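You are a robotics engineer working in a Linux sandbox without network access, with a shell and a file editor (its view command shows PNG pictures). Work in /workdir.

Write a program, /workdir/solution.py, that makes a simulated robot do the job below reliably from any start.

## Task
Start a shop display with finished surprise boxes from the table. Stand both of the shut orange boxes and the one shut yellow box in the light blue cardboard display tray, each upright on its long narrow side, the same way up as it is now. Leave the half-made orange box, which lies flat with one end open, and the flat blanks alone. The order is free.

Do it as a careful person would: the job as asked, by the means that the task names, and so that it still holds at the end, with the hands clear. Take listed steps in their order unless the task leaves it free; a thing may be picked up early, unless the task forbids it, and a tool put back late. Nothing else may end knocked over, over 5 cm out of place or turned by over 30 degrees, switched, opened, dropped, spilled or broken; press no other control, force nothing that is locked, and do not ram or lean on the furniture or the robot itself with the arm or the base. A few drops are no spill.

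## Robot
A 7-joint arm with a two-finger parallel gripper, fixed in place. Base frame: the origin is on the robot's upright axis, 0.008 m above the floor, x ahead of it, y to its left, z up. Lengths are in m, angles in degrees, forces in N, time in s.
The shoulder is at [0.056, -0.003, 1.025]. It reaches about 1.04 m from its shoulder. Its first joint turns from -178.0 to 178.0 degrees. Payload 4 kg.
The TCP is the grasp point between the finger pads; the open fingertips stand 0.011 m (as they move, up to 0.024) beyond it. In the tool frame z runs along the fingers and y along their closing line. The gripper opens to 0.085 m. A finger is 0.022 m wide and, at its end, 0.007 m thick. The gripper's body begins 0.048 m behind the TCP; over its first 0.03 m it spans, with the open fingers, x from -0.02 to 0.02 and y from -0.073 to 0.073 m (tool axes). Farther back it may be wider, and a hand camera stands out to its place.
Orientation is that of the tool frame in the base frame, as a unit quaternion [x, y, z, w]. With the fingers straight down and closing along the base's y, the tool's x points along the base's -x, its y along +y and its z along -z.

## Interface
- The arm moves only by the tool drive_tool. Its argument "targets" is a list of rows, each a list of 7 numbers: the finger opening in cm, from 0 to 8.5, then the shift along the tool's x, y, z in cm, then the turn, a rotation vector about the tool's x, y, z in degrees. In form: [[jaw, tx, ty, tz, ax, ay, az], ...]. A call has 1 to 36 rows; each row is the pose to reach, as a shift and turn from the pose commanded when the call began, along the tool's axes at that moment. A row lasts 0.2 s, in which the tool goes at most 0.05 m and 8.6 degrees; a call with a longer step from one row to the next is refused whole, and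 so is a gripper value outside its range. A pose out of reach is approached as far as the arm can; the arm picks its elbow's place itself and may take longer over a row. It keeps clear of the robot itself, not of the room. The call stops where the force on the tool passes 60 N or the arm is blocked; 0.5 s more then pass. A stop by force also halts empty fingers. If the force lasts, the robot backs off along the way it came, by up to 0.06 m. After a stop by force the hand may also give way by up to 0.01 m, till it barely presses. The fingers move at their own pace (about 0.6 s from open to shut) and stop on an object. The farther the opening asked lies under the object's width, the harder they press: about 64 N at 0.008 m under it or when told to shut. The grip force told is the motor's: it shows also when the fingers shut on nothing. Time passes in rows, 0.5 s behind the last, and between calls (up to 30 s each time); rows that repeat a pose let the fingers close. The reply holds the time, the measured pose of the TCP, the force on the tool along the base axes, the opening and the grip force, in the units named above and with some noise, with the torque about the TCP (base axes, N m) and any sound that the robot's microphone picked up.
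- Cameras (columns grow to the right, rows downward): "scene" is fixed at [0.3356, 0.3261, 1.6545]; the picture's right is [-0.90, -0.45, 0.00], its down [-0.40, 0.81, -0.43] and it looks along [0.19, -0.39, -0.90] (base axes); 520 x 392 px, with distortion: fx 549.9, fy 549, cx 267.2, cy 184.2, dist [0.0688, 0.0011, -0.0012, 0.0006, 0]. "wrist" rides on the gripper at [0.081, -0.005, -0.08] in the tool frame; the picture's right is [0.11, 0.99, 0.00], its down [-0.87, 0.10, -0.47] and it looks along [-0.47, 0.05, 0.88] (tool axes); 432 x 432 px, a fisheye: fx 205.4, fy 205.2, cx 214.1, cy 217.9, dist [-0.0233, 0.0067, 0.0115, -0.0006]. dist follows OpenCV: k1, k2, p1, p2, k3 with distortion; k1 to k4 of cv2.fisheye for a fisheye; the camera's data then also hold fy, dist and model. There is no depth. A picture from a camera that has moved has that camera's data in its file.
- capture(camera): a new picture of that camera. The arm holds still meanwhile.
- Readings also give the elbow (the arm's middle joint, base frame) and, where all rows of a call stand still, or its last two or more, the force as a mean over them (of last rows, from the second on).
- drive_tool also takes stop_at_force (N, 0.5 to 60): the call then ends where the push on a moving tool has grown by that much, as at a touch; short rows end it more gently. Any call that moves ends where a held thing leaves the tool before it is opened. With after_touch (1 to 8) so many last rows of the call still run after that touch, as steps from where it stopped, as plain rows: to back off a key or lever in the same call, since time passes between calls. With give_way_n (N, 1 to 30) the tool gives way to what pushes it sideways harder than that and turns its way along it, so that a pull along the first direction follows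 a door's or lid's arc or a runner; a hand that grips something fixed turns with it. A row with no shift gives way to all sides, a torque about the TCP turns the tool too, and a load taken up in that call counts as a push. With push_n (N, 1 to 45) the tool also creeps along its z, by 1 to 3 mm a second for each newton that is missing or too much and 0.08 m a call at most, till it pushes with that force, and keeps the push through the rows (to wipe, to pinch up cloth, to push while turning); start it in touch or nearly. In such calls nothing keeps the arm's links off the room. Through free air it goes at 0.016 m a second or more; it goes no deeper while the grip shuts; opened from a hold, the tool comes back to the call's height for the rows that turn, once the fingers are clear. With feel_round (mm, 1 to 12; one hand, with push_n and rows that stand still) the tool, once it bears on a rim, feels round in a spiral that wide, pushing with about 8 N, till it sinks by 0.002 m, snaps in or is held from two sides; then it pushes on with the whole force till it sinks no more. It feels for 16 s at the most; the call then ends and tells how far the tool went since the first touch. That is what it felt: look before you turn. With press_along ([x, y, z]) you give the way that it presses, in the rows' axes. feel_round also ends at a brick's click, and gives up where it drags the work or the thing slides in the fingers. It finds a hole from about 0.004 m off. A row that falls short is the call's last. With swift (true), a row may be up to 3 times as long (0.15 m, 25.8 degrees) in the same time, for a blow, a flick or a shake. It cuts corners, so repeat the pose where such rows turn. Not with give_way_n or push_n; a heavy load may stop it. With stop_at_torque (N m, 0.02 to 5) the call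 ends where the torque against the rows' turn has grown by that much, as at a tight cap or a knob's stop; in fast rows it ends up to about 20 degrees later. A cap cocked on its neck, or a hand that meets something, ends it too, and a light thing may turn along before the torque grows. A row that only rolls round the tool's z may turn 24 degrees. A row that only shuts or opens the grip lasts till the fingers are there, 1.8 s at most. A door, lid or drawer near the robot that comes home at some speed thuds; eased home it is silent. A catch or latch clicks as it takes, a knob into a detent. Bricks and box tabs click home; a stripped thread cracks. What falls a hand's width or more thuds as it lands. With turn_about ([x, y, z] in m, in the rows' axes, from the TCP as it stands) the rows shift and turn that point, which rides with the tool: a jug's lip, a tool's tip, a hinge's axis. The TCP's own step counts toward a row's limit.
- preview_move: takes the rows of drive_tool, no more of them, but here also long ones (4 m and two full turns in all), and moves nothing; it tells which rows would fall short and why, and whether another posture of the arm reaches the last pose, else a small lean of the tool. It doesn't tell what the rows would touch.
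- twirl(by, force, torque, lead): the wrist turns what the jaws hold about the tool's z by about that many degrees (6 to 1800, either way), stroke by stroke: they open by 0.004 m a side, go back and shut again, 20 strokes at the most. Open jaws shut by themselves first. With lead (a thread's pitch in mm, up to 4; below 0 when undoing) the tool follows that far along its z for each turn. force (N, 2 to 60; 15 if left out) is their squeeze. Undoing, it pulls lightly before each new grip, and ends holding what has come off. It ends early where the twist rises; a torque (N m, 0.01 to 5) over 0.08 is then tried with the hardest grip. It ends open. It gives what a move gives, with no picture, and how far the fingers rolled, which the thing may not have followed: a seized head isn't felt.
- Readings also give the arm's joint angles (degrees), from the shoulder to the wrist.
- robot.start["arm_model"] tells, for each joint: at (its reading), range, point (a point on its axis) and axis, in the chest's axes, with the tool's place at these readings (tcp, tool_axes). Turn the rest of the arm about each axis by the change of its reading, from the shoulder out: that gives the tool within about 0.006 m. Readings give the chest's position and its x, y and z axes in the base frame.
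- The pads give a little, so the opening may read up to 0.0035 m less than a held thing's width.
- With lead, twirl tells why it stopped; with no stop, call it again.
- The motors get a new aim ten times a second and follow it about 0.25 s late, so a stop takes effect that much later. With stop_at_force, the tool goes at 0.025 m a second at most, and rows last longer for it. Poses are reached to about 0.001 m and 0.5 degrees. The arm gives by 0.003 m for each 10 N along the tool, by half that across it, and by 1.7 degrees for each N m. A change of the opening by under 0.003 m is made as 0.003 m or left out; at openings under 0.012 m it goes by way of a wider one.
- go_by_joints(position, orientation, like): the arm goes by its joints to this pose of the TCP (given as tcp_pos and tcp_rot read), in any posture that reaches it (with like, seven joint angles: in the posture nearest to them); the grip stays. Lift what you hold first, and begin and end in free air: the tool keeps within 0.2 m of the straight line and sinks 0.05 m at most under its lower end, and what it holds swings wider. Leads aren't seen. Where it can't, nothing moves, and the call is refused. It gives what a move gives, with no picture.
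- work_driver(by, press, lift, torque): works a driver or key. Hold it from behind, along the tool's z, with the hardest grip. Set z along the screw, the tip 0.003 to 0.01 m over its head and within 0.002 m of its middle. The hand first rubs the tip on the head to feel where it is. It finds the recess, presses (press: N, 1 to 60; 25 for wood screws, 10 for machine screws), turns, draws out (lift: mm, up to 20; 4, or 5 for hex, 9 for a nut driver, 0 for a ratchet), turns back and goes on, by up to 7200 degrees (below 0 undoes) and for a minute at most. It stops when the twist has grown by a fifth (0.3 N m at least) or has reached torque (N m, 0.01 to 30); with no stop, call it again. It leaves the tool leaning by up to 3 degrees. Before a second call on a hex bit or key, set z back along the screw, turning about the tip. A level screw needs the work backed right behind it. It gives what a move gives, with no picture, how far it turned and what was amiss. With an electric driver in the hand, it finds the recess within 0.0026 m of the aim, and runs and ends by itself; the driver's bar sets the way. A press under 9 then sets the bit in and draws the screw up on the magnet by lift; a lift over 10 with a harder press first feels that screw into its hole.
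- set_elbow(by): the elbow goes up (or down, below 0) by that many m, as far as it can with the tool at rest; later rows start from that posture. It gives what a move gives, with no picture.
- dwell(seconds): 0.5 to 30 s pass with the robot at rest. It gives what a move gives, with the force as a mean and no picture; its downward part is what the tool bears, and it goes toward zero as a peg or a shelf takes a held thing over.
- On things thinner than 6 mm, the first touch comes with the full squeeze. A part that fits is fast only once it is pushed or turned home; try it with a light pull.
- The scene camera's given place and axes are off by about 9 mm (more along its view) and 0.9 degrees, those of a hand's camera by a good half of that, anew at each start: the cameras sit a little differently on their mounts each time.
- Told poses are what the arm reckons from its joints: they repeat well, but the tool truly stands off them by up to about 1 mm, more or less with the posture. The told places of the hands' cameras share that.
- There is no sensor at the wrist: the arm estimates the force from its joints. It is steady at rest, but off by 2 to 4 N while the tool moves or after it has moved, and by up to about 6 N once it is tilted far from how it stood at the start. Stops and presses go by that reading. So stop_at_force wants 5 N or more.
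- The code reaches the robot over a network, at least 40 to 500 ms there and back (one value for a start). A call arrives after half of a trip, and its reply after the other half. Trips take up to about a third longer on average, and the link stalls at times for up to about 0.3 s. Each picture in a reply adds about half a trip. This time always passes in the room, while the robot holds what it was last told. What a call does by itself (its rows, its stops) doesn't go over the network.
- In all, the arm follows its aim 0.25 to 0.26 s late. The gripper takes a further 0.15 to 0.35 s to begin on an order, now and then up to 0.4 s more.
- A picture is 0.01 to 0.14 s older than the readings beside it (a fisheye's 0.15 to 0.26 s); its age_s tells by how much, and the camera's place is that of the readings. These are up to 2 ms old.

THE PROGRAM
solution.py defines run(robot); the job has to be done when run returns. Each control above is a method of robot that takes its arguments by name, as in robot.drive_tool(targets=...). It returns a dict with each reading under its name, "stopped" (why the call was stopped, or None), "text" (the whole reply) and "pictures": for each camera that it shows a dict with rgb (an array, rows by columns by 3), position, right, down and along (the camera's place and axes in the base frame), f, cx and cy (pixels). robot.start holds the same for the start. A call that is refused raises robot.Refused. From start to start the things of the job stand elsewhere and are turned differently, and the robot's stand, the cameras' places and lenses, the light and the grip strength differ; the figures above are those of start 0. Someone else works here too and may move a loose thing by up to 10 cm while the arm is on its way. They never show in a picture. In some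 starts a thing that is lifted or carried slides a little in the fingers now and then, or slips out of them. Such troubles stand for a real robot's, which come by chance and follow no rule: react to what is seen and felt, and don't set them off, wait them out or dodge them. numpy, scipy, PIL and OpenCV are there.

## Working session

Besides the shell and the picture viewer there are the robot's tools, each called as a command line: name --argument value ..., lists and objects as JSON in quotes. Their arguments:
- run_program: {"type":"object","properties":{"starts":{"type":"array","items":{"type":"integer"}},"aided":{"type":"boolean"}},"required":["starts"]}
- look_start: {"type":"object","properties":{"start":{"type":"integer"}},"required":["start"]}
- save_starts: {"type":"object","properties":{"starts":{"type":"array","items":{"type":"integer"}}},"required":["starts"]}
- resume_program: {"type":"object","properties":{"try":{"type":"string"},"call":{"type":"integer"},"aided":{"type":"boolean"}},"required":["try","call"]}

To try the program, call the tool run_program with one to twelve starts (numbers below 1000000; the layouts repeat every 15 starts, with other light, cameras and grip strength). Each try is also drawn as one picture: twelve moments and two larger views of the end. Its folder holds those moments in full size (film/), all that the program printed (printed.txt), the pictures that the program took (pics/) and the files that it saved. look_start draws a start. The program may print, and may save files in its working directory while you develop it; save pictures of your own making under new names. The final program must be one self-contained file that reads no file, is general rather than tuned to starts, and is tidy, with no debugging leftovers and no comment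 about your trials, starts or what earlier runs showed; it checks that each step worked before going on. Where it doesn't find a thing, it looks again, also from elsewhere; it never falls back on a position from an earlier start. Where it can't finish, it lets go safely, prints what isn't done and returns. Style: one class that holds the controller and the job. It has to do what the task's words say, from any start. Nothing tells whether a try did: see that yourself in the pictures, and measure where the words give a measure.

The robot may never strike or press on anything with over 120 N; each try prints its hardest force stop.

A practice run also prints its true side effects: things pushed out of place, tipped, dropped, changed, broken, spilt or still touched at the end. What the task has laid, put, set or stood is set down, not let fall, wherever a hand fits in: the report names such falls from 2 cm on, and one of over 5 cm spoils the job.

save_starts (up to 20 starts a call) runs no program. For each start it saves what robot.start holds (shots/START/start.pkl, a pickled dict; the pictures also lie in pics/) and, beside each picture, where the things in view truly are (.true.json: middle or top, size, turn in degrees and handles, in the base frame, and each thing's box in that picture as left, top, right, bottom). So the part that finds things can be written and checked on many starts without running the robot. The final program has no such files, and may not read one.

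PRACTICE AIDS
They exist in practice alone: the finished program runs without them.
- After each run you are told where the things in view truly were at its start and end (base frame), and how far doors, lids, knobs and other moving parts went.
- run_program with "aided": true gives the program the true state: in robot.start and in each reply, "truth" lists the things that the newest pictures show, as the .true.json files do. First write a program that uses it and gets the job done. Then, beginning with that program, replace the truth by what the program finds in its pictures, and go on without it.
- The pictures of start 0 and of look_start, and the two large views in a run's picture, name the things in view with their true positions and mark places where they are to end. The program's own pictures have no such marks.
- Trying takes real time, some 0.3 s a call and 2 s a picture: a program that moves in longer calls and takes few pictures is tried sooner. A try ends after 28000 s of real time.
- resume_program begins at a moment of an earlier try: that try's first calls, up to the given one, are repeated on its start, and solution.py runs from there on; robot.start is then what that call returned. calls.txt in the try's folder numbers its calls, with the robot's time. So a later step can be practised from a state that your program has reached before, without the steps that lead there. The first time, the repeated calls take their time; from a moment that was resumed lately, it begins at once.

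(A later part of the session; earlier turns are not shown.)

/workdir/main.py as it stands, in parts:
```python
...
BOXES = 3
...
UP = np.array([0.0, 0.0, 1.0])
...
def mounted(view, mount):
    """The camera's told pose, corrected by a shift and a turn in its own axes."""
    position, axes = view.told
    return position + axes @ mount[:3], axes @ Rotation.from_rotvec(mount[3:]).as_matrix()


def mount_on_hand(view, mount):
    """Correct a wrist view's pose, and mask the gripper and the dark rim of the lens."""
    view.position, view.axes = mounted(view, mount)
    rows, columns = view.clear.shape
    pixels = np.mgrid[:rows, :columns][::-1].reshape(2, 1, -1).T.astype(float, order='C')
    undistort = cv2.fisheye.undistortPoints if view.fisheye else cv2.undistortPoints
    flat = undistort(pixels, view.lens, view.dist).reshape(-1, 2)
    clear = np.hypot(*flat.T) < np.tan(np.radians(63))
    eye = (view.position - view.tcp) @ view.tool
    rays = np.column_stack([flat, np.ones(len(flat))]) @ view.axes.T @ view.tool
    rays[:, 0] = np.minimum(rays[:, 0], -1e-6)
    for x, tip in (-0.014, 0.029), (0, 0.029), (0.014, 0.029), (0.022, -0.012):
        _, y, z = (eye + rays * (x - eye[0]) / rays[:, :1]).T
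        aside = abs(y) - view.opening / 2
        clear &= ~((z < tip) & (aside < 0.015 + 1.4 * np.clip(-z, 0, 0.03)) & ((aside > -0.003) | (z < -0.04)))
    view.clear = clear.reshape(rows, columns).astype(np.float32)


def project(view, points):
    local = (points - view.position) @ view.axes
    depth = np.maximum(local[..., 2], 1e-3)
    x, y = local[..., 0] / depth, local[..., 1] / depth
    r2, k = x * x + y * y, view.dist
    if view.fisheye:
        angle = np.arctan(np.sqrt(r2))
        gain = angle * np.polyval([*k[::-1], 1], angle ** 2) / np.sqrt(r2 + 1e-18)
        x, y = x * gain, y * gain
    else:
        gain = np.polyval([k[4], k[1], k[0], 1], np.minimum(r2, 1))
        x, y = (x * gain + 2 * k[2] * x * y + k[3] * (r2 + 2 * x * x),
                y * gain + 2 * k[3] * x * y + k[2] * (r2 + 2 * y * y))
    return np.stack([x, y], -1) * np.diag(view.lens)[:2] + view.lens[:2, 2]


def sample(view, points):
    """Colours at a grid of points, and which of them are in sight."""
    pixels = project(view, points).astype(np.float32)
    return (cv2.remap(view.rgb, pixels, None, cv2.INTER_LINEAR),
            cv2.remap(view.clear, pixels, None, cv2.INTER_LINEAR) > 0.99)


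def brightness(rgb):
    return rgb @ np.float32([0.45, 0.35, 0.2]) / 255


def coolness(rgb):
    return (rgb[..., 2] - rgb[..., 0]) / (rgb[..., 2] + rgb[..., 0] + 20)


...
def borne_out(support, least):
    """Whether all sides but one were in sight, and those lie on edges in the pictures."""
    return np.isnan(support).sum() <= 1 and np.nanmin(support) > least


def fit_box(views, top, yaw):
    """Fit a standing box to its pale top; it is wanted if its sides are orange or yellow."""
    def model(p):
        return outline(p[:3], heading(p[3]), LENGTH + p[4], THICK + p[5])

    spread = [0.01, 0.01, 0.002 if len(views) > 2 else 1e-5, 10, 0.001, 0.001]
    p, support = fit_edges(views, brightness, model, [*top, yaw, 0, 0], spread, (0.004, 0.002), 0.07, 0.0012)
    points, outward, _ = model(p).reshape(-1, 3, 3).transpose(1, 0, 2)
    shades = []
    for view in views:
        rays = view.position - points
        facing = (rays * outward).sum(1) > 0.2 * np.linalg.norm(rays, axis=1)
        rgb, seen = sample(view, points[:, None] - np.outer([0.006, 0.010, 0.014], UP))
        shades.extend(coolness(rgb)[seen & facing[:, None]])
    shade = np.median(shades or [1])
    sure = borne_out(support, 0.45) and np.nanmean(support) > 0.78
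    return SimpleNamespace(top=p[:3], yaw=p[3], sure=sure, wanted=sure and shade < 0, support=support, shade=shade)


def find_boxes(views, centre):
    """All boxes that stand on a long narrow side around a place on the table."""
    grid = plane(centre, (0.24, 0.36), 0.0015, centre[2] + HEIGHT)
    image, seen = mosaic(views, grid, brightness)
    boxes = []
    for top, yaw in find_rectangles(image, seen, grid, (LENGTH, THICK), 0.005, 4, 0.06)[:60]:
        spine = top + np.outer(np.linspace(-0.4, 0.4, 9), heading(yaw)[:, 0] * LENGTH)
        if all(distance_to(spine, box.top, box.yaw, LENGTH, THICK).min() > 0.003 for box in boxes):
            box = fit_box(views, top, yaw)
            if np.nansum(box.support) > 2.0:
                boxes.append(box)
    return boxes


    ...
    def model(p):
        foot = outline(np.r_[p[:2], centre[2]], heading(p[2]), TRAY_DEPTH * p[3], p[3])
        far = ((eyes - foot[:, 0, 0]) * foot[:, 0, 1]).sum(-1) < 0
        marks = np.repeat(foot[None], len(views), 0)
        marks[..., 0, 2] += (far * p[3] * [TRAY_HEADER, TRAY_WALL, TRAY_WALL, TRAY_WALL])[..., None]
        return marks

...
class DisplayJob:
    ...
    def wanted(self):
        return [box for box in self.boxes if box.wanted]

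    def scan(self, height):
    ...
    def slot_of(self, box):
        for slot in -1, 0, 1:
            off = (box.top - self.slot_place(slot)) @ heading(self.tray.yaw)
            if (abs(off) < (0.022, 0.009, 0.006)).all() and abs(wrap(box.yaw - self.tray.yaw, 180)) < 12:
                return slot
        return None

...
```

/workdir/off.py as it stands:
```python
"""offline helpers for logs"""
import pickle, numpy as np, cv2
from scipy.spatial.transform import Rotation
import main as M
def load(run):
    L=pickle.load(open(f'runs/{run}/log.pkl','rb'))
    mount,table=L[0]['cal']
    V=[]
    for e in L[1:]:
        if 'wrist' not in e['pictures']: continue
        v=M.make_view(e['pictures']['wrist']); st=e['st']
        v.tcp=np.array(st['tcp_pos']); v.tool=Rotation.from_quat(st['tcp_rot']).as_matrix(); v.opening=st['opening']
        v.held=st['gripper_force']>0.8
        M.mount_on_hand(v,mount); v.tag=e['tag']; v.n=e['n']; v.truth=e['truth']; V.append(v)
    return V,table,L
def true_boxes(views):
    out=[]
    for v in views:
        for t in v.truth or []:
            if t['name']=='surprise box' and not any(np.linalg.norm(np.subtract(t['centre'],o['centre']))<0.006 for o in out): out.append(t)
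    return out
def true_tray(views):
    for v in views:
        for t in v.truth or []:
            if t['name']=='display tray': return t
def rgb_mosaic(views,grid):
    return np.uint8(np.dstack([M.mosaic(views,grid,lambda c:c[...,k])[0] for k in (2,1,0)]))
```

View /workdir/pics/cast.png

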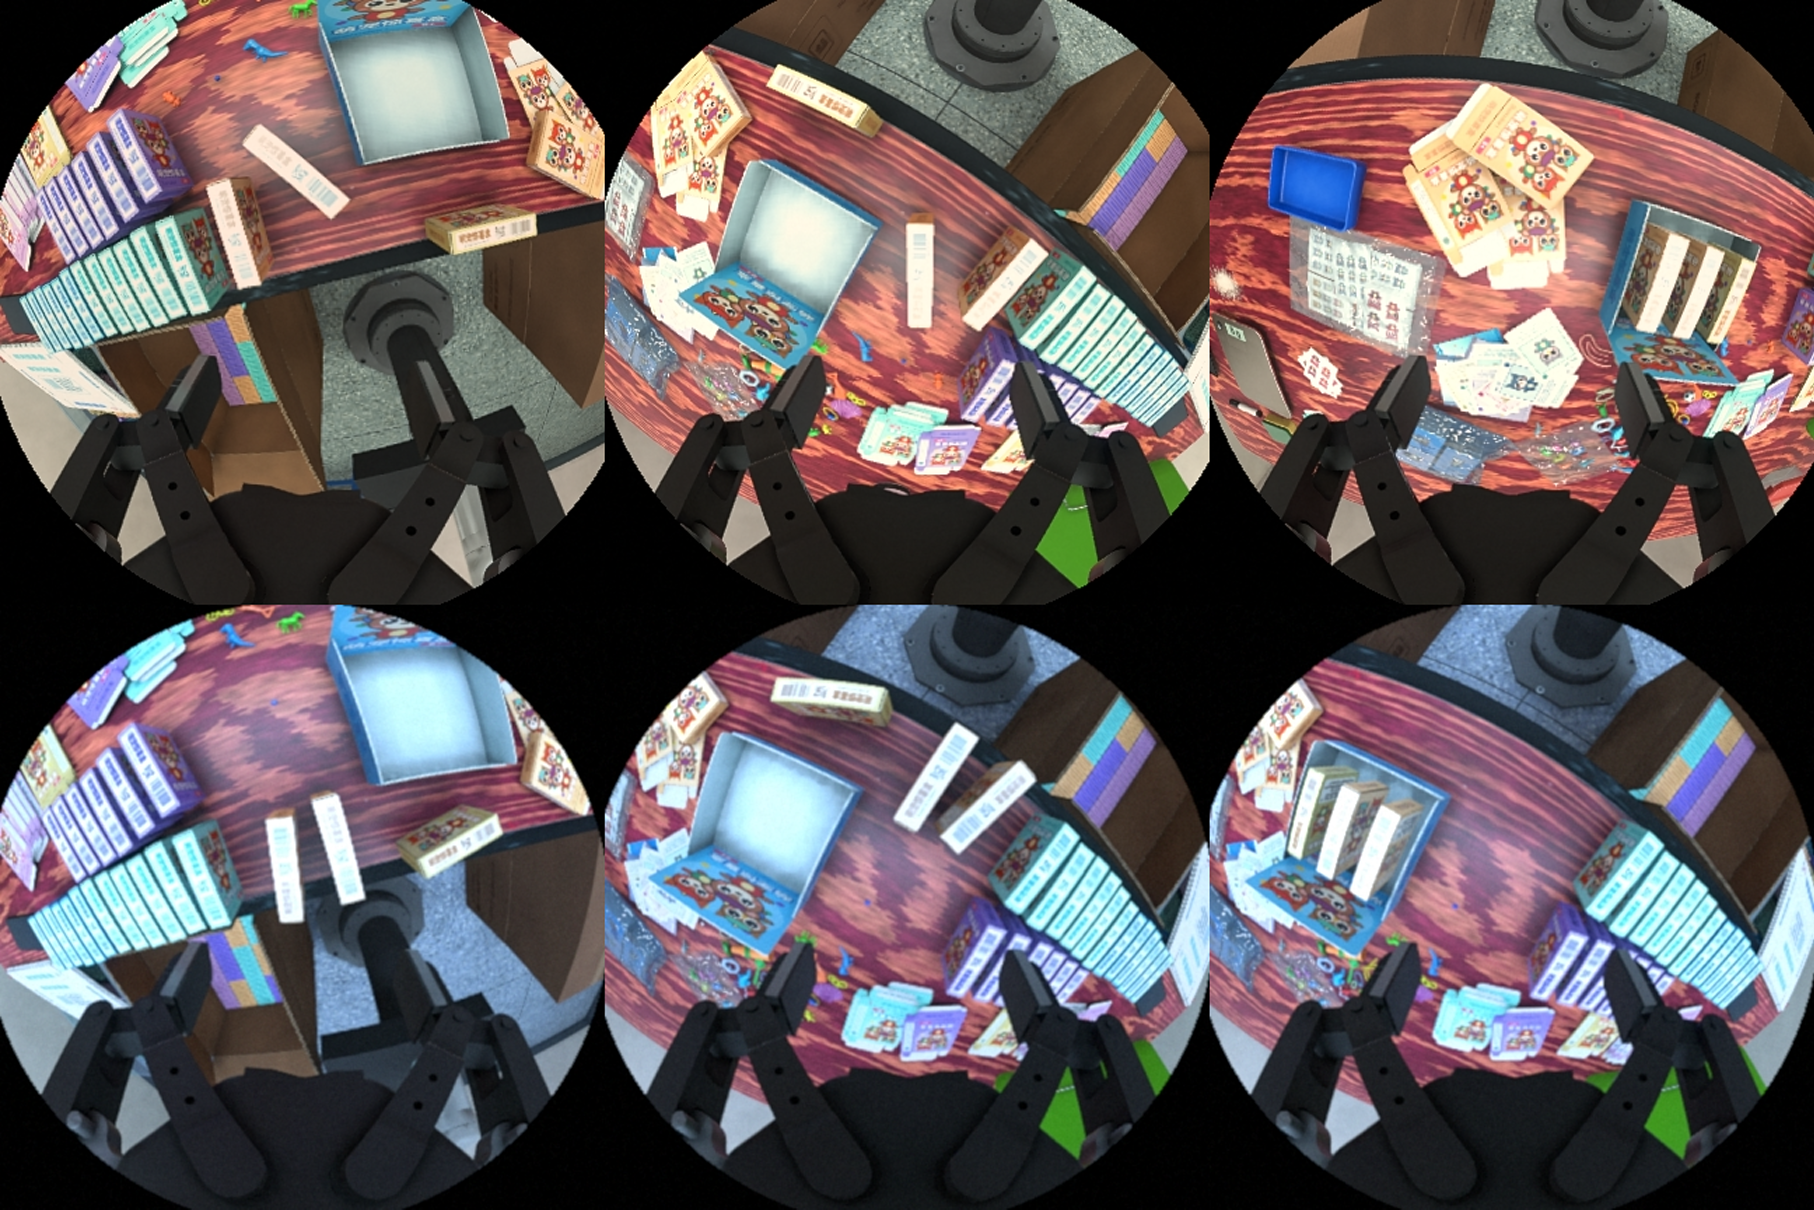

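```bash
cd /workdir && python3 - <<'EOF'
import pickle,glob
from off import *
G={}
for r in sorted(glob.glob('runs/008*')+glob.glob('runs/016*')):
    L=pickle.load(open(r+'/log.pkl','rb'))
    g=[]
    for e in L[1:]:
        if 'wrist' in e['pictures']:
            rgb=np.float32(e['pictures']['wrist']['rgb']); g.append(rgb[375:410,180:250].reshape(-1,3).mean(0))
    g=np.array(g); n=g/g.mean(1,keepdims=True)
    G[r[5:]]=n[:6].mean(0)
    print(r[5:],g[:6].mean(0).round(1),n[:6].mean(0).round(3),n.std(0).round(3))
D=[d for d in pickle.load(open('shade.pkl','rb')) if len(d[3])]
def truly(d): return (d[2] and d[5][1]<0.30 and d[5][1]>-0.25) or (d[0]=='008_start23' and abs(d[5][1]+0.05)<0.01 and abs(d[5][0]-0.658)<0.01)
def dark(d,k):
    s=d[3]; m=M.brightness(s)<k*np.median(M.brightness(d[4]))
    return s[m] if m.sum()>3 else np.array([[0,0,100.]])
F={'raw':lambda d:np.median(M.coolness(d[3])),
   'wb':lambda d:np.median(M.coolness(d[3]/G[d[0]])),
   'wb dark.8':lambda d:np.median(M.coolness(dark(d,0.8)/G[d[0]])),
   'raw dark.8':lambda d:np.median(M.coolness(dark(d,0.8))),
   'wb mean':lambda d:np.mean(M.coolness(d[3]/G[d[0]])),
   'wb dark mean':lambda d:np.mean(M.coolness(dark(d,0.8)/G[d[0]])),
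   }
for k,f in F.items():
    a=np.array([f(d) for d in D if truly(d)]); b=np.array([f(d) for d in D if not truly(d)])
    print(k,len(a),len(b),'want',np.percentile(a,[0,50,90,98,100]).round(3),'other',np.percentile(b,[0,0.5,2,10,50]).round(3))
f=F['wb dark.8']
for d in sorted([d for d in D if not truly(d)],key=f)[:6]+sorted([d for d in D if truly(d)],key=f)[-6:]: print(d[0],d[1],truly(d),round(float(f(d)),3),len(d[3]),len(dark(d,.8)),d[5].round(3))
EOF
```

```text
008_start16 [26.3 26.5 28.5] [0.974 0.978 1.048] [0.024 0.015 0.014]
008_start17 [33.4 35.7 33.9] [0.976 1.04  0.985] [0.023 0.017 0.01 ]
008_start18 [24.4 26.7 25.1] [0.962 1.05  0.988] [0.019 0.013 0.011]
008_start2 [30.8 28.6 25.9] [1.091 1.005 0.905] [0.021 0.013 0.012]
008_start20 [21.  24.6 25. ] [0.892 1.045 1.062] [0.015 0.006 0.011]
008_start21 [30.2 31.7 35.1] [0.935 0.982 1.083] [0.011 0.004 0.011]
008_start22 [88.2 82.7 75.5] [1.078 1.004 0.918] [0.125 0.08  0.055]
008_start23 [28.2 33.3 38.6] [0.845 0.998 1.158] [0.008 0.007 0.008]
008_start24 [28.6 29.2 30.9] [0.968 0.988 1.044] [0.02  0.013 0.01 ]
008_start25 [33.1 38.3 34.6] [0.94  1.083 0.977] [0.026 0.01  0.022]
008_start26 [16.8 19.1 20.6] [0.897 1.012 1.091] [0.019 0.012 0.017]
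008_start7 [29.8 33.1 34.9] [0.915 1.016 1.07 ] [0.027 0.016 0.021]
016_start2 [32.3 29.9 27.1] [1.088 1.005 0.907] [0.02  0.013 0.014]
016_start23 [21.1 23.9 27.7] [0.869 0.988 1.143] [0.02  0.019 0.01 ]
016_start27 [21.2 22.1 23.3] [0.962 0.993 1.045] [0.024 0.013 0.022]
016_start28 [32.9 34.6 33.9] [0.976 1.02  1.004] [0.017 0.012 0.011]
016_start29 [103.3  89.2  88.4] [1.114 0.941 0.945] [0.161 0.109 0.085]
016_start30 [28.4 30.3 29.8] [0.965 1.027 1.008] [0.022 0.015 0.018]
016_start31 [20.7 23.6 24.9] [0.898 1.024 1.078] [0.021 0.014 0.016]
016_start32 [23.9 25.3 26.5] [0.949 1.003 1.048] [0.021 0.013 0.011]
016_start33 [50.2 49.3 53.6] [1.002 0.955 1.043] [0.124 0.056 0.074]
016_start7 [22.  23.4 24.2] [0.948 1.011 1.041] [0.023 0.017 0.016]
raw 276 787 want [-0.354 -0.154 -0.05  -0.006  0.01 ] other [-0.021 -0.003  0.024  0.08   0.155]
wb 276 787 want [-0.305 -0.19  -0.089 -0.058 -0.021] other [-0.074 -0.064 -0.015  0.041  0.127]
wb dark.8 276 787 want [-0.305 -0.19  -0.089 -0.058 -0.021] other [-0.173  0.02   0.043  0.087  0.195]
raw dark.8 276 787 want [-0.355 -0.155 -0.05  -0.003  0.017] other [-0.088  0.035  0.062  0.126  0.218]
wb mean 276 787 want [-0.28  -0.18  -0.093 -0.056 -0.019] other [-0.066 -0.053 -0.003  0.05   0.127]
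wb dark mean 276 787 want [-0.28  -0.18  -0.093 -0.056 -0.019] other [-0.166  0.018  0.036  0.081  0.187]
016_start31 1 False -0.173 42 17 [0.89  0.288 0.804]
008_start20 0 False -0.163 48 14 [0.83  0.348 0.81 ]
008_start23 0 False 0.01 144 9 [0.554 0.306 0.818]
016_start28 3 False 0.014 72 37 [ 0.792 -0.3    0.809]
008_start23 1 False 0.02 144 5 [0.555 0.332 0.816]
008_start23 4 False 0.022 144 12 [0.556 0.332 0.817]
016_start33 3 True -0.057 72 72 [0.714 0.052 0.81 ]
008_start22 3 True -0.056 99 99 [0.662 0.022 0.817]
008_start22 3 True -0.049 108 108 [0.661 0.063 0.817]
016_start33 2 True -0.048 144 144 [0.714 0.053 0.81 ]
008_start22 3 True -0.043 72 72 [ 0.663 -0.018  0.817]
008_start22 2 True -0.021 180 180 [0.661 0.063 0.817]
```

```bash
cd /workdir && python3 - <<'EOF'
s=open('main.py').read()
def rep(a,b):
    global s
    assert s.count(a)==1,(s.count(a),a)
    s=s.replace(a,b)
def between(a,b,new):
    global s
    i=s.index(a); j=s.index(b,i)
    s=s[:i]+new+s[j:]
between("def mount_on_hand","def project",'''def mount_on_hand(view, mount):
    """Correct a wrist view's pose, and mask the gripper and the dark rim of the lens.

    The gripper is dark grey, so its colour in the picture tells the camera's colour cast.
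    """
    view.position, view.axes = mounted(view, mount)
    rows, columns = view.clear.shape
    pixels = np.mgrid[:rows, :columns][::-1].reshape(2, 1, -1).T.astype(float, order='C')
    undistort = cv2.fisheye.undistortPoints if view.fisheye else cv2.undistortPoints
    flat = undistort(pixels, view.lens, view.dist).reshape(-1, 2)
    inside = np.hypot(*flat.T) < np.tan(np.radians(63))
    eye = (view.position - view.tcp) @ view.tool
    rays = np.column_stack([flat, np.ones(len(flat))]) @ view.axes.T @ view.tool
    rays[:, 0] = np.minimum(rays[:, 0], -1e-6)
    hand = np.zeros_like(inside)
    for x, tip in (-0.014, 0.029), (0, 0.029), (0.014, 0.029), (0.022, -0.012):
        _, y, z = (eye + rays * (x - eye[0]) / rays[:, :1]).T
        aside = abs(y) - view.opening / 2
        hand |= (z < tip) & (aside < 0.015 + 1.4 * np.clip(-z, 0, 0.03)) & ((aside > -0.003) | (z < -0.04))
    view.clear = (inside & ~hand).reshape(rows, columns).astype(np.float32)
    grey = view.rgb.reshape(-1, 3)[inside & hand]
    grey = grey[brightness(grey) <= np.median(brightness(grey))].mean(0) + 1
    view.cast = grey / grey.mean()


''')
between("    points, outward, _ = model(p).reshape","def find_boxes",'''    sure = borne_out(support, 0.45) and np.nanmean(support) > 0.78
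    return SimpleNamespace(top=p[:3], yaw=p[3], support=support, sure=sure, warmth=warm_share(views, model(p)))


''')
rep('''def fit_box(views, top, yaw):
    """Fit a standing box to its pale top; it is wanted if its sides are orange or yellow."""
''','''def warm_share(views, rim):
    """The share of a box's sides, just under the rim of its top, that looks orange or yellow."""
    points, outward, _ = rim.reshape(-1, 3, 3).transpose(1, 0, 2)
    warm = []
    for view in views:
        rays = view.position - points
        facing = (rays * outward).sum(1) > 0.2 * np.linalg.norm(rays, axis=1)
        lid = np.median(brightness(sample(view, (points - 0.003 * outward)[:, None])[0]))
        rgb, seen = sample(view, points[:, None] - np.outer([0.006, 0.010, 0.014], UP))
        warm.extend(((coolness(rgb / view.cast) < 0) & (brightness(rgb) < 0.9 * lid))[seen & facing[:, None]])
    return np.mean(warm or [0])


def fit_box(views, top, yaw):
    """Fit a standing box to the outline of its pale top."""
''')
rep("""        return [box for box in self.boxes if box.wanted]
""","""        \"\"\"The boxes of the job: those that were put in the tray, and the most orange or yellow others.\"\"\"
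        def claim(box):
            return box.sure * (box.warmth + (self.slot_of(box) in self.filled))

        return [box for box in sorted(self.boxes, key=claim)[-BOXES:] if claim(box) > 0.55]
""")
open('main.py','w').write(s)
EOF
cat > warm.py <<'EOF'
import sys,glob,pickle
from off import *
from multiprocessing import Pool
def one(r):
    V,table,L=load(r[5:])
    S=V[:6]
    tr=true_tray(S)
    c=np.r_[tr['top'][:2],table]
    out=[]
    groups=[S]; cur=[]
    for v in V[6:]:
        if 'scan' in v.tag: cur.append(v)
        elif cur: groups.append(cur); cur=[]
    if cur: groups.append(cur)
    for gi,G in enumerate(groups[:5]):
      T=true_boxes(G); B=M.find_boxes(G,c)
      for b in B:
        t=min(T,key=lambda t:np.linalg.norm(b.top[:2]-t['centre'][:2]))
        if b.sure: out.append((r[5:],gi,round(float(b.warmth),2),b.top.round(3).tolist(),round(float(np.linalg.norm(b.top[:2]-t['centre'][:2])),4),round(float(np.linalg.norm(b.top[:2]-c[:2])),3)))
    return out,(r[5:],np.mean([v.cast for v in V],0).round(2),np.std([v.cast for v in V],0).round(3))
R=sorted(sum([glob.glob(f'runs/{a}*') for a in sys.argv[1:]],[]))
with Pool(2) as p: X=p.map(one,R)
D=sum([x[0] for x in X],[])
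print('cast sd max',max(x[1][2].max() for x in X))
print(np.histogram([d[2] for d in D],np.arange(0,1.01,0.1))[0])
for d in D:
    if 0.25<d[2]<0.8: print(d)
import collections
C=collections.Counter((d[0],d[1]) for d in D if d[2]>0.55)
print({k:C[k] for k in {(d[0],d[1]) for d in D} if C[k]!=3})
EOF
OMP_NUM_THREADS=1 python3 warm.py 008 016
```

```text
cast sd max 0.026
[608  74  99   5   0   1   3   6  46 221]
('008_start17', 3, 0.27, [0.638, 0.241, 0.814], 0.0014, 0.258)
('008_start18', 1, 0.65, [0.575, -0.016, 0.809], 0.0016, 0.143)
('008_start20', 0, 0.38, [0.83, 0.348, 0.81], 0.1676, 0.342)
('008_start20', 3, 0.27, [0.565, 0.276, 0.81], 0.0012, 0.257)
('008_start21', 0, 0.27, [0.533, 0.285, 0.81], 0.0019, 0.259)
('008_start21', 2, 0.28, [0.642, 0.304, 0.812], 0.0012, 0.246)
('008_start23', 0, 0.29, [0.556, 0.228, 0.818], 0.0003, 0.257)
('008_start23', 0, 0.31, [0.666, 0.238, 0.818], 0.0003, 0.245)
('008_start23', 1, 0.29, [0.556, 0.229, 0.817], 0.0007, 0.258)
('008_start23', 1, 0.71, [0.543, 0.157, 0.818], 0.0012, 0.202)
('008_start23', 2, 0.31, [0.556, 0.229, 0.817], 0.0007, 0.258)
('008_start23', 3, 0.32, [0.556, 0.228, 0.817], 0.0005, 0.258)
('008_start23', 4, 0.29, [0.556, 0.229, 0.817], 0.0009, 0.258)
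('008_start24', 3, 0.31, [0.626, 0.224, 0.823], 0.0005, 0.257)
('008_start25', 3, 0.78, [0.704, 0.046, 0.823], 0.001, 0.035)
('008_start25', 3, 0.78, [0.704, -0.038, 0.823], 0.0012, 0.049)
('008_start25', 3, 0.69, [0.703, 0.006, 0.823], 0.0011, 0.006)
('008_start26', 3, 0.28, [0.606, 0.277, 0.815], 0.0014, 0.257)
('016_start2', 2, 0.79, [0.722, 0.04, 0.814], 0.0004, 0.043)
('016_start2', 3, 0.78, [0.717, -0.043, 0.814], 0.0003, 0.04)
('016_start23', 0, 0.28, [0.557, 0.228, 0.818], 0.0007, 0.257)
('016_start23', 3, 0.26, [0.557, 0.228, 0.818], 0.0009, 0.257)
('016_start27', 3, 0.78, [0.73, -0.021, 0.807], 0.0015, 0.003)
('016_start30', 3, 0.26, [0.566, 0.272, 0.807], 0.001, 0.257)
('016_start31', 1, 0.52, [0.89, 0.288, 0.804], 0.1651, 0.346)
('016_start31', 3, 0.27, [0.622, 0.233, 0.806], 0.0013, 0.256)
('016_start33', 1, 0.62, [0.575, -0.018, 0.809], 0.0002, 0.143)
('016_start33', 3, 0.26, [0.617, 0.249, 0.809], 0.0014, 0.257)
{}
```

```bash
cd /workdir && python3 - <<'EOF'
s=open('main.py').read()
s=s.replace("    return np.mean(warm or [0])\n","    return sum(warm) / max(len(warm), 60)\n").replace("claim(box) > 0.55","claim(box) > 0.5")
open('main.py','w').write(s)
EOF
cat main.py tail.py > solution.py && python3 -c "import solution"
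```

```text
(no output)
```

run_program --starts '[27,2,34,35,36,37,38,39,40,41,42,43]' --aided true

```text
start 27: the program crashed; ended at 129 s after 81 calls; force stops 0; side effects: none; picture: runs/018_start27/film.png
truly, at the start (base frame, m): surprise box middle [0.678, 0.104, 0.773], turned -75.0 degrees; display tray top [0.733, -0.023, 0.742], turned -90.0 degrees; surprise box middle [0.699, 0.181, 0.773], turned -91.0 degrees; surprise box middle [0.615, -0.04, 0.773], turned -32.0 degrees
truly, at the end (base frame, m): surprise box middle [0.678, 0.104, 0.773], turned -75.0 degrees; display tray top [0.733, -0.023, 0.742], turned -90.0 degrees; surprise box middle [0.699, 0.181, 0.773], turned -91.0 degrees; surprise box middle [0.73, 0.022, 0.775], turned -90.0 degrees; display tray middle [0.733, -0.023, 0.8], turned -90.0 degrees; half-made box top lid tab middle [0.666, -0.158, 0.762], turned to 90.0 degrees (shut 0.0, open 90.0); half-made box top lid middle [0.669, -0.153, 0.753], turned to -0.0 degrees (shut 0.0, open 100.0); leftmost orange flat box blank top left dust flap middle [0.752, -0.147, 0.742], turned to -0.0 degrees (shut -30.0, open 110.0); half-made box front panel middle [0.649, -0.193, 0.764], turned to 90.0 degrees (shut 1.0, open 179.0); half-made box barcode panel middle [0.621, -0.179, 0.753], turned to 90.0 degrees (shut 1.0, open 179.0); leftmost orange flat box blank front panel middle [0.709, -0.182, 0.743], turned to 3.0 degrees (shut 1.0, open 179.0); rightmost orange flat box blank top left dust flap middle [0.725, -0.2, 0.745], turned to -0.0 degrees (shut -30.0, open 110.0); leftmost orange flat box blank top lid middle [0.765, -0.186, 0.741], turned to 90.0 degrees (shut 0.0, open 100.0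); leftmost orange flat box blank top lid tab middle [0.779, -0.182, 0.741], turned to -0.0 degrees (shut 0.0, open 90.0); picture card middle [0.85, -0.138, 0.746], turned -46.0 degrees; leftmost orange flat box blank top right dust flap middle [0.768, -0.208, 0.743], turned to 0.0 degrees (shut -30.0, open 110.0)
truly, parts that move: half-made box barcode panel turns from 1 (shut) to 179 (open) degrees: 90 at the start, 90 to 90 on the way, 90 at the end; yellow surprise box lid turns from 0 (shut) to 100 (open) degrees: 0 at the start, 0 to 0 on the way, 0 at the end; second-from-left green surprise box lid tab turns from 0 (shut) to 90 (open) degrees: 90 at the start, 90 to 90 on the way, 90 at the end; half-made box top lid tab turns from 0 (shut) to 90 (open) degrees: 90 at the start, 90 to 90 on the way, 90 at the end; half-made box top lid turns from 0 (shut) to 100 (open) degrees: -0 at the start, -0 to -0 on the way, -0 at the end; half-made box front panel turns from 1 (shut) to 179 (open) degrees: 90 at the start, 90 to 90 on the way, 90 at the end; half-made box side panel turns from 3 (shut) to 90 (open) degrees: 90 at the start, 90 to 90 on the way, 90 at the end; leftmost orange flat box blank front panel turns from 1 (shut) to 179 (open) degrees: 3 at the start, 3 to 3 on the way, 3 at the end
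Traceback (most recent call last):
  File "solution.py", line 828, in run
    try: _clean_run(spy)
         ~~~~~~~~~~^^^^^
  File "solution.py", line 786, in run
    DisplayJob(robot).run()
    ~~~~~~~~~~~~~~~~~~~~~^^
  File "solution.py", line 772, in run
    self.fill_tray()
    ~~~~~~~~~~~~~~^^
  File "solution.py", line 766, in fill_tray
    self.scan(LOOK_HEIGHT + 0.02 * idle)
    ~~~~~~~~~^^^^^^^^^^^^^^^^^^^^^^^^^^^
  File "solution.py", line 818, in new
    print('##', name, fmt(self, r, *a), file=self.robot.f, flush=True)
                      ~~~^^^^^^^^^^^^^
TypeError: <lambda>() takes 2 positional arguments but 3 were given

start 2: the program crashed; ended at 121 s after 77 calls; force stops 0; side effects: none; picture: runs/018_start2/film.png
truly, at the start (base frame, m): surprise box middle [0.673, 0.119, 0.78], turned -61.0 degrees; display tray top [0.722, -0.003, 0.749], turned -94.0 degrees; surprise box middle [0.644, 0.184, 0.78], turned -97.0 degrees; surprise box middle [0.58, -0.024, 0.78], turned -4.0 degrees
truly, at the end (base frame, m): surprise box middle [0.717, -0.046, 0.782], turned -94.0 degrees; display tray top [0.721, -0.003, 0.749], turned -94.0 degrees; surprise box middle [0.644, 0.184, 0.78], turned -97.0 degrees; surprise box middle [0.58, -0.024, 0.78], turned -4.0 degrees; surprise box middle [0.747, 0.241, 0.78], turned -84.0 degrees; surprise box middle [0.742, 0.271, 0.78], turned -83.0 degrees; toy dinosaur middle [0.804, 0.11, 0.753], turned -106.0 degrees; surprise box middle [0.637, 0.24, 0.78], turned -95.0 degrees; toy car middle [0.802, 0.214, 0.753], turned 30.0 degrees; surprise box middle [0.738, 0.3, 0.78], turned -85.0 degrees; surprise box middle [0.641, 0.268, 0.78], turned -91.0 degrees; display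 tray middle [0.721, -0.003, 0.801], turned -94.0 degrees; surprise box middle [0.64, 0.293, 0.78], turned -90.0 degrees; surprise box middle [0.739, 0.325, 0.78], turned -83.0 degrees; toy horse middle [0.836, 0.06, 0.752], turned -113.0 degrees; bottom green flat box blank bottom flap tab middle [0.854, 0.228, 0.751], turned to 0.0 degrees (shut 0.0, open 90.0)
truly, parts that move: half-made box barcode panel turns from 1 (shut) to 179 (open) degrees: 90 at the start, 90 to 90 on the way, 90 at the end; half-made box top lid tab turns from 0 (shut) to 90 (open) degrees: 90 at the start, 90 to 90 on the way, 90 at the end; half-made box front panel turns from 1 (shut) to 179 (open) degrees: 90 at the start, 90 to 90 on the way, 90 at the end; half-made box bottom flap turns from 0 (shut) to 100 (open) degrees: 90 at the start, 90 to 90 on the way, 90 at the end; half-made box bottom flap tab turns from 0 (shut) to 90 (open) degrees: 0 at the start, 0 to 0 on the way, 0 at the end; yellow surprise box lid turns from 0 (shut) to 100 (open) degrees: 0 at the start, 0 to 0 on the way, 0 at the end; half-made box top lid turns from 0 (shut) to 100 (open) degrees: -0 at the start, -0 to -0 on the way, -0 at the end; leftmost orange flat box blank barcode panel turns from 1 (shut) to 179 (open) degrees: 3 at the start, 3 to 3 on the way, 3 at the end
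55 carry/travel/move [0.7175, -0.0434, 0.8962] 0.0172 ['heard: thud']
Traceback (most recent call last):
  File "solution.py", line 828, in run
    try: _clean_run(spy)
         ~~~~~~~~~~^^^^^
  File "solution.py", line 786, in run
    DisplayJob(robot).run()
    ~~~~~~~~~~~~~~~~~~~~~^^
  File "solution.py", line 772, in run
    self.fill_tray()
    ~~~~~~~~~~~~~~^^
  File "solution.py", line 766, in fill_tray
    self.scan(LOOK_HEIGHT + 0.02 * idle)
    ~~~~~~~~~^^^^^^^^^^^^^^^^^^^^^^^^^^^
  File "solution.py", line 818, in new
    print('##', name, fmt(self, r, *a), file=self.robot.f, flush=True)
                      ~~~^^^^^^^^^^^^^
TypeError: <lambda>() takes 2 positional arguments but 3 were given

start 34: the program crashed; ended at 109 s after 73 calls; force stops 0; side effects: none; picture: runs/018_start34/film.png
truly, at the start (base frame, m): surprise box middle [0.65, 0.196, 0.776], turned 121.0 degrees; display tray top [0.746, 0.081, 0.745], turned -85.0 degrees; surprise box middle [0.641, 0.254, 0.776], turned -88.0 degrees; surprise box middle [0.605, 0.064, 0.776], turned -178.0 degrees; inner long carton flap middle [0.272, 0.311, 0.629], turned to 99.0 degrees (shut 0.0, open 110.0)
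truly, at the end (base frame, m): surprise box middle [0.747, 0.038, 0.777], turned 95.0 degrees; display tray top [0.745, 0.078, 0.745], turned -85.0 degrees; surprise box middle [0.641, 0.254, 0.776], turned -88.0 degrees; surprise box middle [0.605, 0.064, 0.776], turned -178.0 degrees; leftmost orange surprise box lid middle [0.702, 0.034, 0.777], turned to 0.0 degrees (shut 0.0, open 100.0); display tray middle [0.745, 0.078, 0.796], turned -85.0 degrees; half-made box top lid tab middle [0.69, -0.06, 0.765], turned to 90.0 degrees (shut 0.0, open 90.0); half-made box top lid middle [0.692, -0.055, 0.756], turned to -0.0 degrees (shut 0.0, open 100.0); half-made box barcode panel middle [0.647, -0.085, 0.757], turned to 90.0 degrees (shut 1.0, open 179.0); half-made box front panel middle [0.676, -0.096, 0.767], turned to 90.0 degrees (shut 1.0, open 179.0); leftmost orange flat box blank top left dust flap middle [0.775, -0.042, 0.745], turned to -0.0 degrees (shut -30.0, open 110.0); leftmost orange flat box blank front panel middle [0.735, -0.08, 0.746], turned to 3.0 degrees (shut 1.0, open 179.0); toy horse middle [0.852, 0.138, 0.748], turned -82.0 degrees; charm bead middle [0.86, 0.068, 0.751], turned -85.0 degrees; surprise box middle [0.626, 0.309, 0.776], turned -86.0 degrees; toy dinosaur middle [0.833, 0.201, 0.749], turned -42.0 degrees
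truly, parts that move: inner long carton flap turns from 0 (shut) to 110 (open) degrees: 99 at the start, 99 to 99 on the way, 99 at the end; half-made box barcode panel turns from 1 (shut) to 179 (open) degrees: 90 at the start, 90 to 90 on the way, 90 at the end; half-made box front panel turns from 1 (shut) to 179 (open) degrees: 90 at the start, 90 to 90 on the way, 90 at the end; half-made box top lid tab turns from 0 (shut) to 90 (open) degrees: 90 at the start, 90 to 90 on the way, 90 at the end; half-made box bottom flap turns from 0 (shut) to 100 (open) degrees: 90 at the start, 90 to 90 on the way, 90 at the end; half-made box bottom flap tab turns from 0 (shut) to 90 (open) degrees: 0 at the start, 0 to 0 on the way, 0 at the end; half-made box top lid turns from 0 (shut) to 100 (open) degrees: -0 at the start, -0 to -0 on the way, -0 at the end; leftmost orange flat box blank front panel turns from 1 (shut) to 179 (open) degrees: 3 at the start, 3 to 3 on the way, 3 at the end
Traceback (most recent call last):
  File "solution.py", line 828, in run
    try: _clean_run(spy)
         ~~~~~~~~~~^^^^^
  File "solution.py", line 786, in run
    DisplayJob(robot).run()
    ~~~~~~~~~~~~~~~~~~~~~^^
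  File "solution.py", line 772, in run
    self.fill_tray()
    ~~~~~~~~~~~~~~^^
  File "solution.py", line 766, in fill_tray
    self.scan(LOOK_HEIGHT + 0.02 * idle)
    ~~~~~~~~~^^^^^^^^^^^^^^^^^^^^^^^^^^^
  File "solution.py", line 818, in new
    print('##', name, fmt(self, r, *a), file=self.robot.f, flush=True)
                      ~~~^^^^^^^^^^^^^
TypeError: <lambda>() takes 2 positional arguments but 3 were given

start 35: the program crashed; ended at 99 s after 72 calls; force stops 0; side effects: none; picture: runs/018_start35/film.png
truly, at the start (base frame, m): surprise box middle [0.597, 0.176, 0.778], turned -85.0 degrees; display tray top [0.674, 0.044, 0.747], turned -88.0 degrees; surprise box middle [0.577, 0.221, 0.778], turned -91.0 degrees; surprise box middle [0.547, 0.056, 0.778], turned -18.0 degrees; yellow surprise box lid middle [0.561, 0.099, 0.778], turned to 0.0 degrees (shut 0.0, open 100.0); surprise box middle [0.564, 0.276, 0.778], turned -89.0 degrees; surprise box middle [0.565, 0.304, 0.778], turned -85.0 degrees
truly, at the end (base frame, m): surprise box middle [0.597, 0.176, 0.778], turned -85.0 degrees; display tray top [0.674, 0.043, 0.747], turned -88.0 degrees; surprise box middle [0.577, 0.221, 0.778], turned -91.0 degrees; surprise box middle [0.674, 0.002, 0.78], turned -88.0 degrees; display tray middle [0.674, 0.043, 0.801], turned -88.0 degrees; half-made box top lid tab middle [0.613, -0.094, 0.767], turned to 90.0 degrees (shut 0.0, open 90.0); toy car middle [0.656, 0.248, 0.751], turned -15.0 degrees; surprise box middle [0.564, 0.276, 0.778], turned -89.0 degrees; half-made box top lid middle [0.615, -0.089, 0.758], turned to -0.0 degrees (shut 0.0, open 100.0); toy bottle middle [0.787, 0.113, 0.752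], turned 6.0 degrees; surprise box middle [0.673, 0.289, 0.778], turned -78.0 degrees; charm bead middle [0.788, 0.026, 0.754], turned -88.0 degrees; toy dinosaur middle [0.766, 0.194, 0.751], turned -53.0 degrees; toy horse middle [0.792, 0.139, 0.75], turned -98.0 degrees; leftmost orange flat box blank top left dust flap middle [0.698, -0.08, 0.747], turned to -0.0 degrees (shut -30.0, open 110.0); surprise box middle [0.565, 0.304, 0.778], turned -85.0 degrees
truly, parts that move: yellow surprise box lid turns from 0 (shut) to 100 (open) degrees: 0 at the start, 0 to 0 on the way, 0 at the end; half-made box barcode panel turns from 1 (shut) to 179 (open) degrees: 90 at the start, 90 to 90 on the way, 90 at the end; half-made box top lid tab turns from 0 (shut) to 90 (open) degrees: 90 at the start, 90 to 90 on the way, 90 at the end; half-made box front panel turns from 1 (shut) to 179 (open) degrees: 90 at the start, 90 to 90 on the way, 90 at the end; half-made box top lid turns from 0 (shut) to 100 (open) degrees: -0 at the start, -0 to -0 on the way, -0 at the end; half-made box bottom flap turns from 0 (shut) to 100 (open) degrees: 90 at the start, 90 to 90 on the way, 90 at the end; half-made box bottom flap tab turns from 0 (shut) to 90 (open) degrees: 0 at the start, 0 to 0 on the way, 0 at the end; second-from-left green surprise box lid tab turns from 0 (shut) to 90 (open) degrees: 90 at the start, 90 to 90 on the way, 90 at the end
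Traceback (most recent call last):
  File "solution.py", line 828, in run
    try: _clean_run(spy)
         ~~~~~~~~~~^^^^^
  File "solution.py", line 786, in run
    DisplayJob(robot).run()
    ~~~~~~~~~~~~~~~~~~~~~^^
  File "solution.py", line 772, in run
    self.fill_tray()
    ~~~~~~~~~~~~~~^^
  File "solution.py", line 766, in fill_tray
    self.scan(LOOK_HEIGHT + 0.02 * idle)
    ~~~~~~~~~^^^^^^^^^^^^^^^^^^^^^^^^^^^
  File "solution.py", line 818, in new
    print('##', name, fmt(self, r, *a), file=self.robot.f, flush=True)
                      ~~~^^^^^^^^^^^^^
TypeError: <lambda>() takes 2 positional arguments but 3 were given

start 36: the program crashed; ended at 111 s after 70 calls; force stops 0; side effects: none; picture: runs/018_start36/film.png
truly, at the start (base frame, m): surprise box middle [0.534, 0.167, 0.779], turned -84.0 degrees; display tray top [0.656, 0.058, 0.748], turned -84.0 degrees; surprise box middle [0.575, 0.208, 0.779], turned -78.0 degrees; surprise box middle [0.52, 0.014, 0.779], turned 6.0 degrees; yellow surprise box lid middle [0.515, 0.059, 0.779], turned to 0.0 degrees (shut 0.0, open 100.0); half-made box barcode panel middle [0.56, -0.109, 0.76], turned to 90.0 degrees (shut 1.0, open 179.0); half-made box front panel middle [0.589, -0.119, 0.771], turned to 90.0 degrees (shut 1.0, open 179.0); half-made box bottom flap middle [0.571, -0.169, 0.772], turned to 90.0 degrees (shut 0.0, open 100.0); half-made box top lid tab middle [0.603, -0.083, 0.768], turned to 90.0 degrees (shut 0.0, open 90.0); half-made box bottom flap tab middle [0.566, -0.183, 0.772], turned to 0.0 degrees (shut 0.0, open 90.0); half-made box top lid middle [0.605, -0.078, 0.759], turned to -0.0 degrees (shut 0.0, open 100.0); leftmost orange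 flat box blank front panel middle [0.648, -0.102, 0.749], turned to 3.0 degrees (shut 1.0, open 179.0); rightmost orange flat box blank bottom flap tab middle [0.593, -0.215, 0.751], turned to 0.0 degrees (shut 0.0, open 90.0); rightmost orange flat box blank bottom flap middle [0.604, -0.206, 0.751], turned to 90.0 degrees (shut 0.0, open 100.0); rightmost orange flat box blank front panel middle [0.643, -0.17, 0.752], turned to 8.0 degrees (shut 1.0, open 179.0); rightmost orange flat box blank top left dust flap middle [0.665, -0.119, 0.752], turned to -0.0 degrees (shut -30.0, open 110.0)
truly, at the end (base frame, m): surprise box middle [0.534, 0.167, 0.779], turned -84.0 degrees; display tray top [0.656, 0.059, 0.748], turned -84.0 degrees; surprise box middle [0.575, 0.208, 0.779], turned -78.0 degrees; surprise box middle [0.65, 0.099, 0.781], turned -85.0 degrees; display tray middle [0.656, 0.059, 0.8], turned -84.0 degrees; half-made box top lid tab middle [0.603, -0.083, 0.768], turned to 90.0 degrees (shut 0.0, open 90.0); half-made box top lid middle [0.605, -0.078, 0.759], turned to -0.0 degrees (shut 0.0, open 100.0); half-made box front panel middle [0.589, -0.119, 0.771], turned to 90.0 degrees (shut 1.0, open 179.0); half-made box barcode panel middle [0.56, -0.109, 0.76], turned to 90.0 degrees (shut 1.0, open 179.0); leftmost orange flat box blank top left dust flap middle [0.687, -0.064, 0.748], turned to -0.0 degrees (shut -30.0, open 110.0); leftmost orange flat box blank front panel middle [0.648, -0.102, 0.749], turned to 3.0 degrees (shut 1.0, open 179.0); rightmost orange flat box blank top left dust flap middle [0.665, -0.119, 0.752], turned to -0.0 degrees (shut -30.0, open 110.0); charm bead middle [0.771, 0.047, 0.755], turned -84.0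 degrees; leftmost orange flat box blank top lid middle [0.704, -0.101, 0.748], turned to 90.0 degrees (shut 0.0, open 100.0); half-made box bottom left dust flap middle [0.542, -0.156, 0.761], turned to -0.0 degrees (shut -30.0, open 110.0); half-made box bottom flap middle [0.571, -0.169, 0.772], turned to 90.0 degrees (shut 0.0, open 100.0)
truly, parts that move: yellow surprise box lid turns from 0 (shut) to 100 (open) degrees: 0 at the start, 0 to 0 on the way, 0 at the end; half-made box barcode panel turns from 1 (shut) to 179 (open) degrees: 90 at the start, 90 to 90 on the way, 90 at the end; half-made box front panel turns from 1 (shut) to 179 (open) degrees: 90 at the start, 90 to 90 on the way, 90 at the end; half-made box bottom flap turns from 0 (shut) to 100 (open) degrees: 90 at the start, 90 to 90 on the way, 90 at the end; half-made box top lid tab turns from 0 (shut) to 90 (open) degrees: 90 at the start, 90 to 90 on the way, 90 at the end; half-made box bottom flap tab turns from 0 (shut) to 90 (open) degrees: 0 at the start, 0 to 0 on the way, 0 at the end; half-made box top lid turns from 0 (shut) to 100 (open) degrees: -0 at the start, -0 to -0 on the way, -0 at the end; leftmost orange flat box blank front panel turns from 1 (shut) to 179 (open) degrees: 3 at the start, 3 to 3 on the way, 3 at the end
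Traceback (most recent call last):
  File "solution.py", line 828, in run
    try: _clean_run(spy)
         ~~~~~~~~~~^^^^^
  File "solution.py", line 786, in run
    DisplayJob(robot).run()
    ~~~~~~~~~~~~~~~~~~~~~^^
  File "solution.py", line 772, in run
    self.fill_tray()
    ~~~~~~~~~~~~~~^^
  File "solution.py", line 766, in fill_tray
    self.scan(LOOK_HEIGHT + 0.02 * idle)
    ~~~~~~~~~^^^^^^^^^^^^^^^^^^^^^^^^^^^
  File "solution.py", line 818, in new
    print('##', name, fmt(self, r, *a), file=self.robot.f, flush=True)
                      ~~~^^^^^^^^^^^^^
TypeError: <lambda>() takes 2 positional arguments but 3 were given

start 37: the program crashed; ended at 95 s after 71 calls; force stops 0; side effects: none; picture: runs/018_start37/film.png
truly, at the start (base frame, m): surprise box middle [0.574, 0.143, 0.784], turned 70.0 degrees; display tray top [0.664, 0.022, 0.753], turned -88.0 degrees; surprise box middle [0.567, 0.199, 0.784], turned -91.0 degrees; surprise box middle [0.525, -0.014, 0.784], turned 2.0 degrees; yellow surprise box lid middle [0.523, 0.031, 0.784], turned to 0.0 degrees (shut 0.0, open 100.0); half-made box barcode panel middle [0.558, -0.139, 0.764], turned to 90.0 degrees (shut 1.0, open 179.0); half-made box front panel middle [0.587, -0.152, 0.775], turned to 90.0 degrees (shut 1.0, open 179.0); half-made box top lid tab middle [0.602, -0.116, 0.773], turned to 90.0 degrees (shut 0.0, open 90.0); half-made box bottom flap middle [0.565, -0.2, 0.776], turned to 90.0 degrees (shut 0.0, open 100.0); half-made box bottom flap tab middle [0.559, -0.213, 0.777], turned to 0.0 degrees (shut 0.0, open 90.0); half-made box top lid middle [0.605, -0.111, 0.764], turned to -0.0 degrees (shut 0.0, open 100.0); leftmost orange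 flat box blank front panel middle [0.646, -0.138, 0.754], turned to 3.0 degrees (shut 1.0, open 179.0); leftmost orange surprise box lid middle [0.531, 0.158, 0.784], turned to -0.0 degrees (shut 0.0, open 100.0); rightmost orange flat box blank bottom flap middle [0.596, -0.238, 0.756], turned to 90.0 degrees (shut 0.0, open 100.0); rightmost orange flat box blank bottom flap tab middle [0.585, -0.247, 0.756], turned to 0.0 degrees (shut 0.0, open 90.0); display tray middle [0.664, 0.022, 0.804], turned -88.0 degrees
truly, at the end (base frame, m): surprise box middle [0.663, -0.02, 0.785], turned -88.0 degrees; display tray top [0.664, 0.02, 0.753], turned -88.0 degrees; surprise box middle [0.567, 0.199, 0.784], turned -91.0 degrees; surprise box middle [0.525, -0.014, 0.784], turned 2.0 degrees; yellow surprise box lid middle [0.523, 0.031, 0.784], turned to 0.0 degrees (shut 0.0, open 100.0); display tray middle [0.664, 0.02, 0.804], turned -88.0 degrees; half-made box top lid tab middle [0.602, -0.116, 0.773], turned to 90.0 degrees (shut 0.0, open 90.0); half-made box top lid middle [0.605, -0.111, 0.764], turned to -0.0 degrees (shut 0.0, open 100.0); half-made box front panel middle [0.587, -0.152, 0.775], turned to 90.0 degrees (shut 1.0, open 179.0); half-made box barcode panel middle [0.558, -0.139, 0.764], turned to 90.0 degrees (shut 1.0, open 179.0); leftmost orange flat box blank top left dust flap middle [0.688, -0.102, 0.753], turned to -0.0 degrees (shut -30.0, open 110.0); leftmost orange flat box blank front panel middle [0.646, -0.138, 0.754], turned to 3.0 degrees (shut 1.0, open 179.0); rightmost orange flat box blank top left dust flap middle [0.663, -0.156, 0.756], turned to -0.0 degrees (shut -30.0, open 110.0); charm bead middle [0.778, 0.004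, 0.759], turned -88.0 degrees; leftmost orange flat box blank top lid middle [0.702, -0.14, 0.752], turned to 90.0 degrees (shut 0.0, open 100.0); toy bottle middle [0.772, 0.085, 0.757], turned 60.0 degrees
truly, parts that move: yellow surprise box lid turns from 0 (shut) to 100 (open) degrees: 0 at the start, 0 to 0 on the way, 0 at the end; half-made box barcode panel turns from 1 (shut) to 179 (open) degrees: 90 at the start, 90 to 90 on the way, 90 at the end; half-made box front panel turns from 1 (shut) to 179 (open) degrees: 90 at the start, 90 to 90 on the way, 90 at the end; half-made box top lid tab turns from 0 (shut) to 90 (open) degrees: 90 at the start, 90 to 90 on the way, 90 at the end; half-made box bottom flap turns from 0 (shut) to 100 (open) degrees: 90 at the start, 90 to 90 on the way, 90 at the end; half-made box bottom flap tab turns from 0 (shut) to 90 (open) degrees: 0 at the start, 0 to 0 on the way, 0 at the end; half-made box top lid turns from 0 (shut) to 100 (open) degrees: -0 at the start, -0 to -0 on the way, -0 at the end; leftmost orange flat box blank front panel turns from 1 (shut) to 179 (open) degrees: 3 at the start, 3 to 3 on the way, 3 at the end
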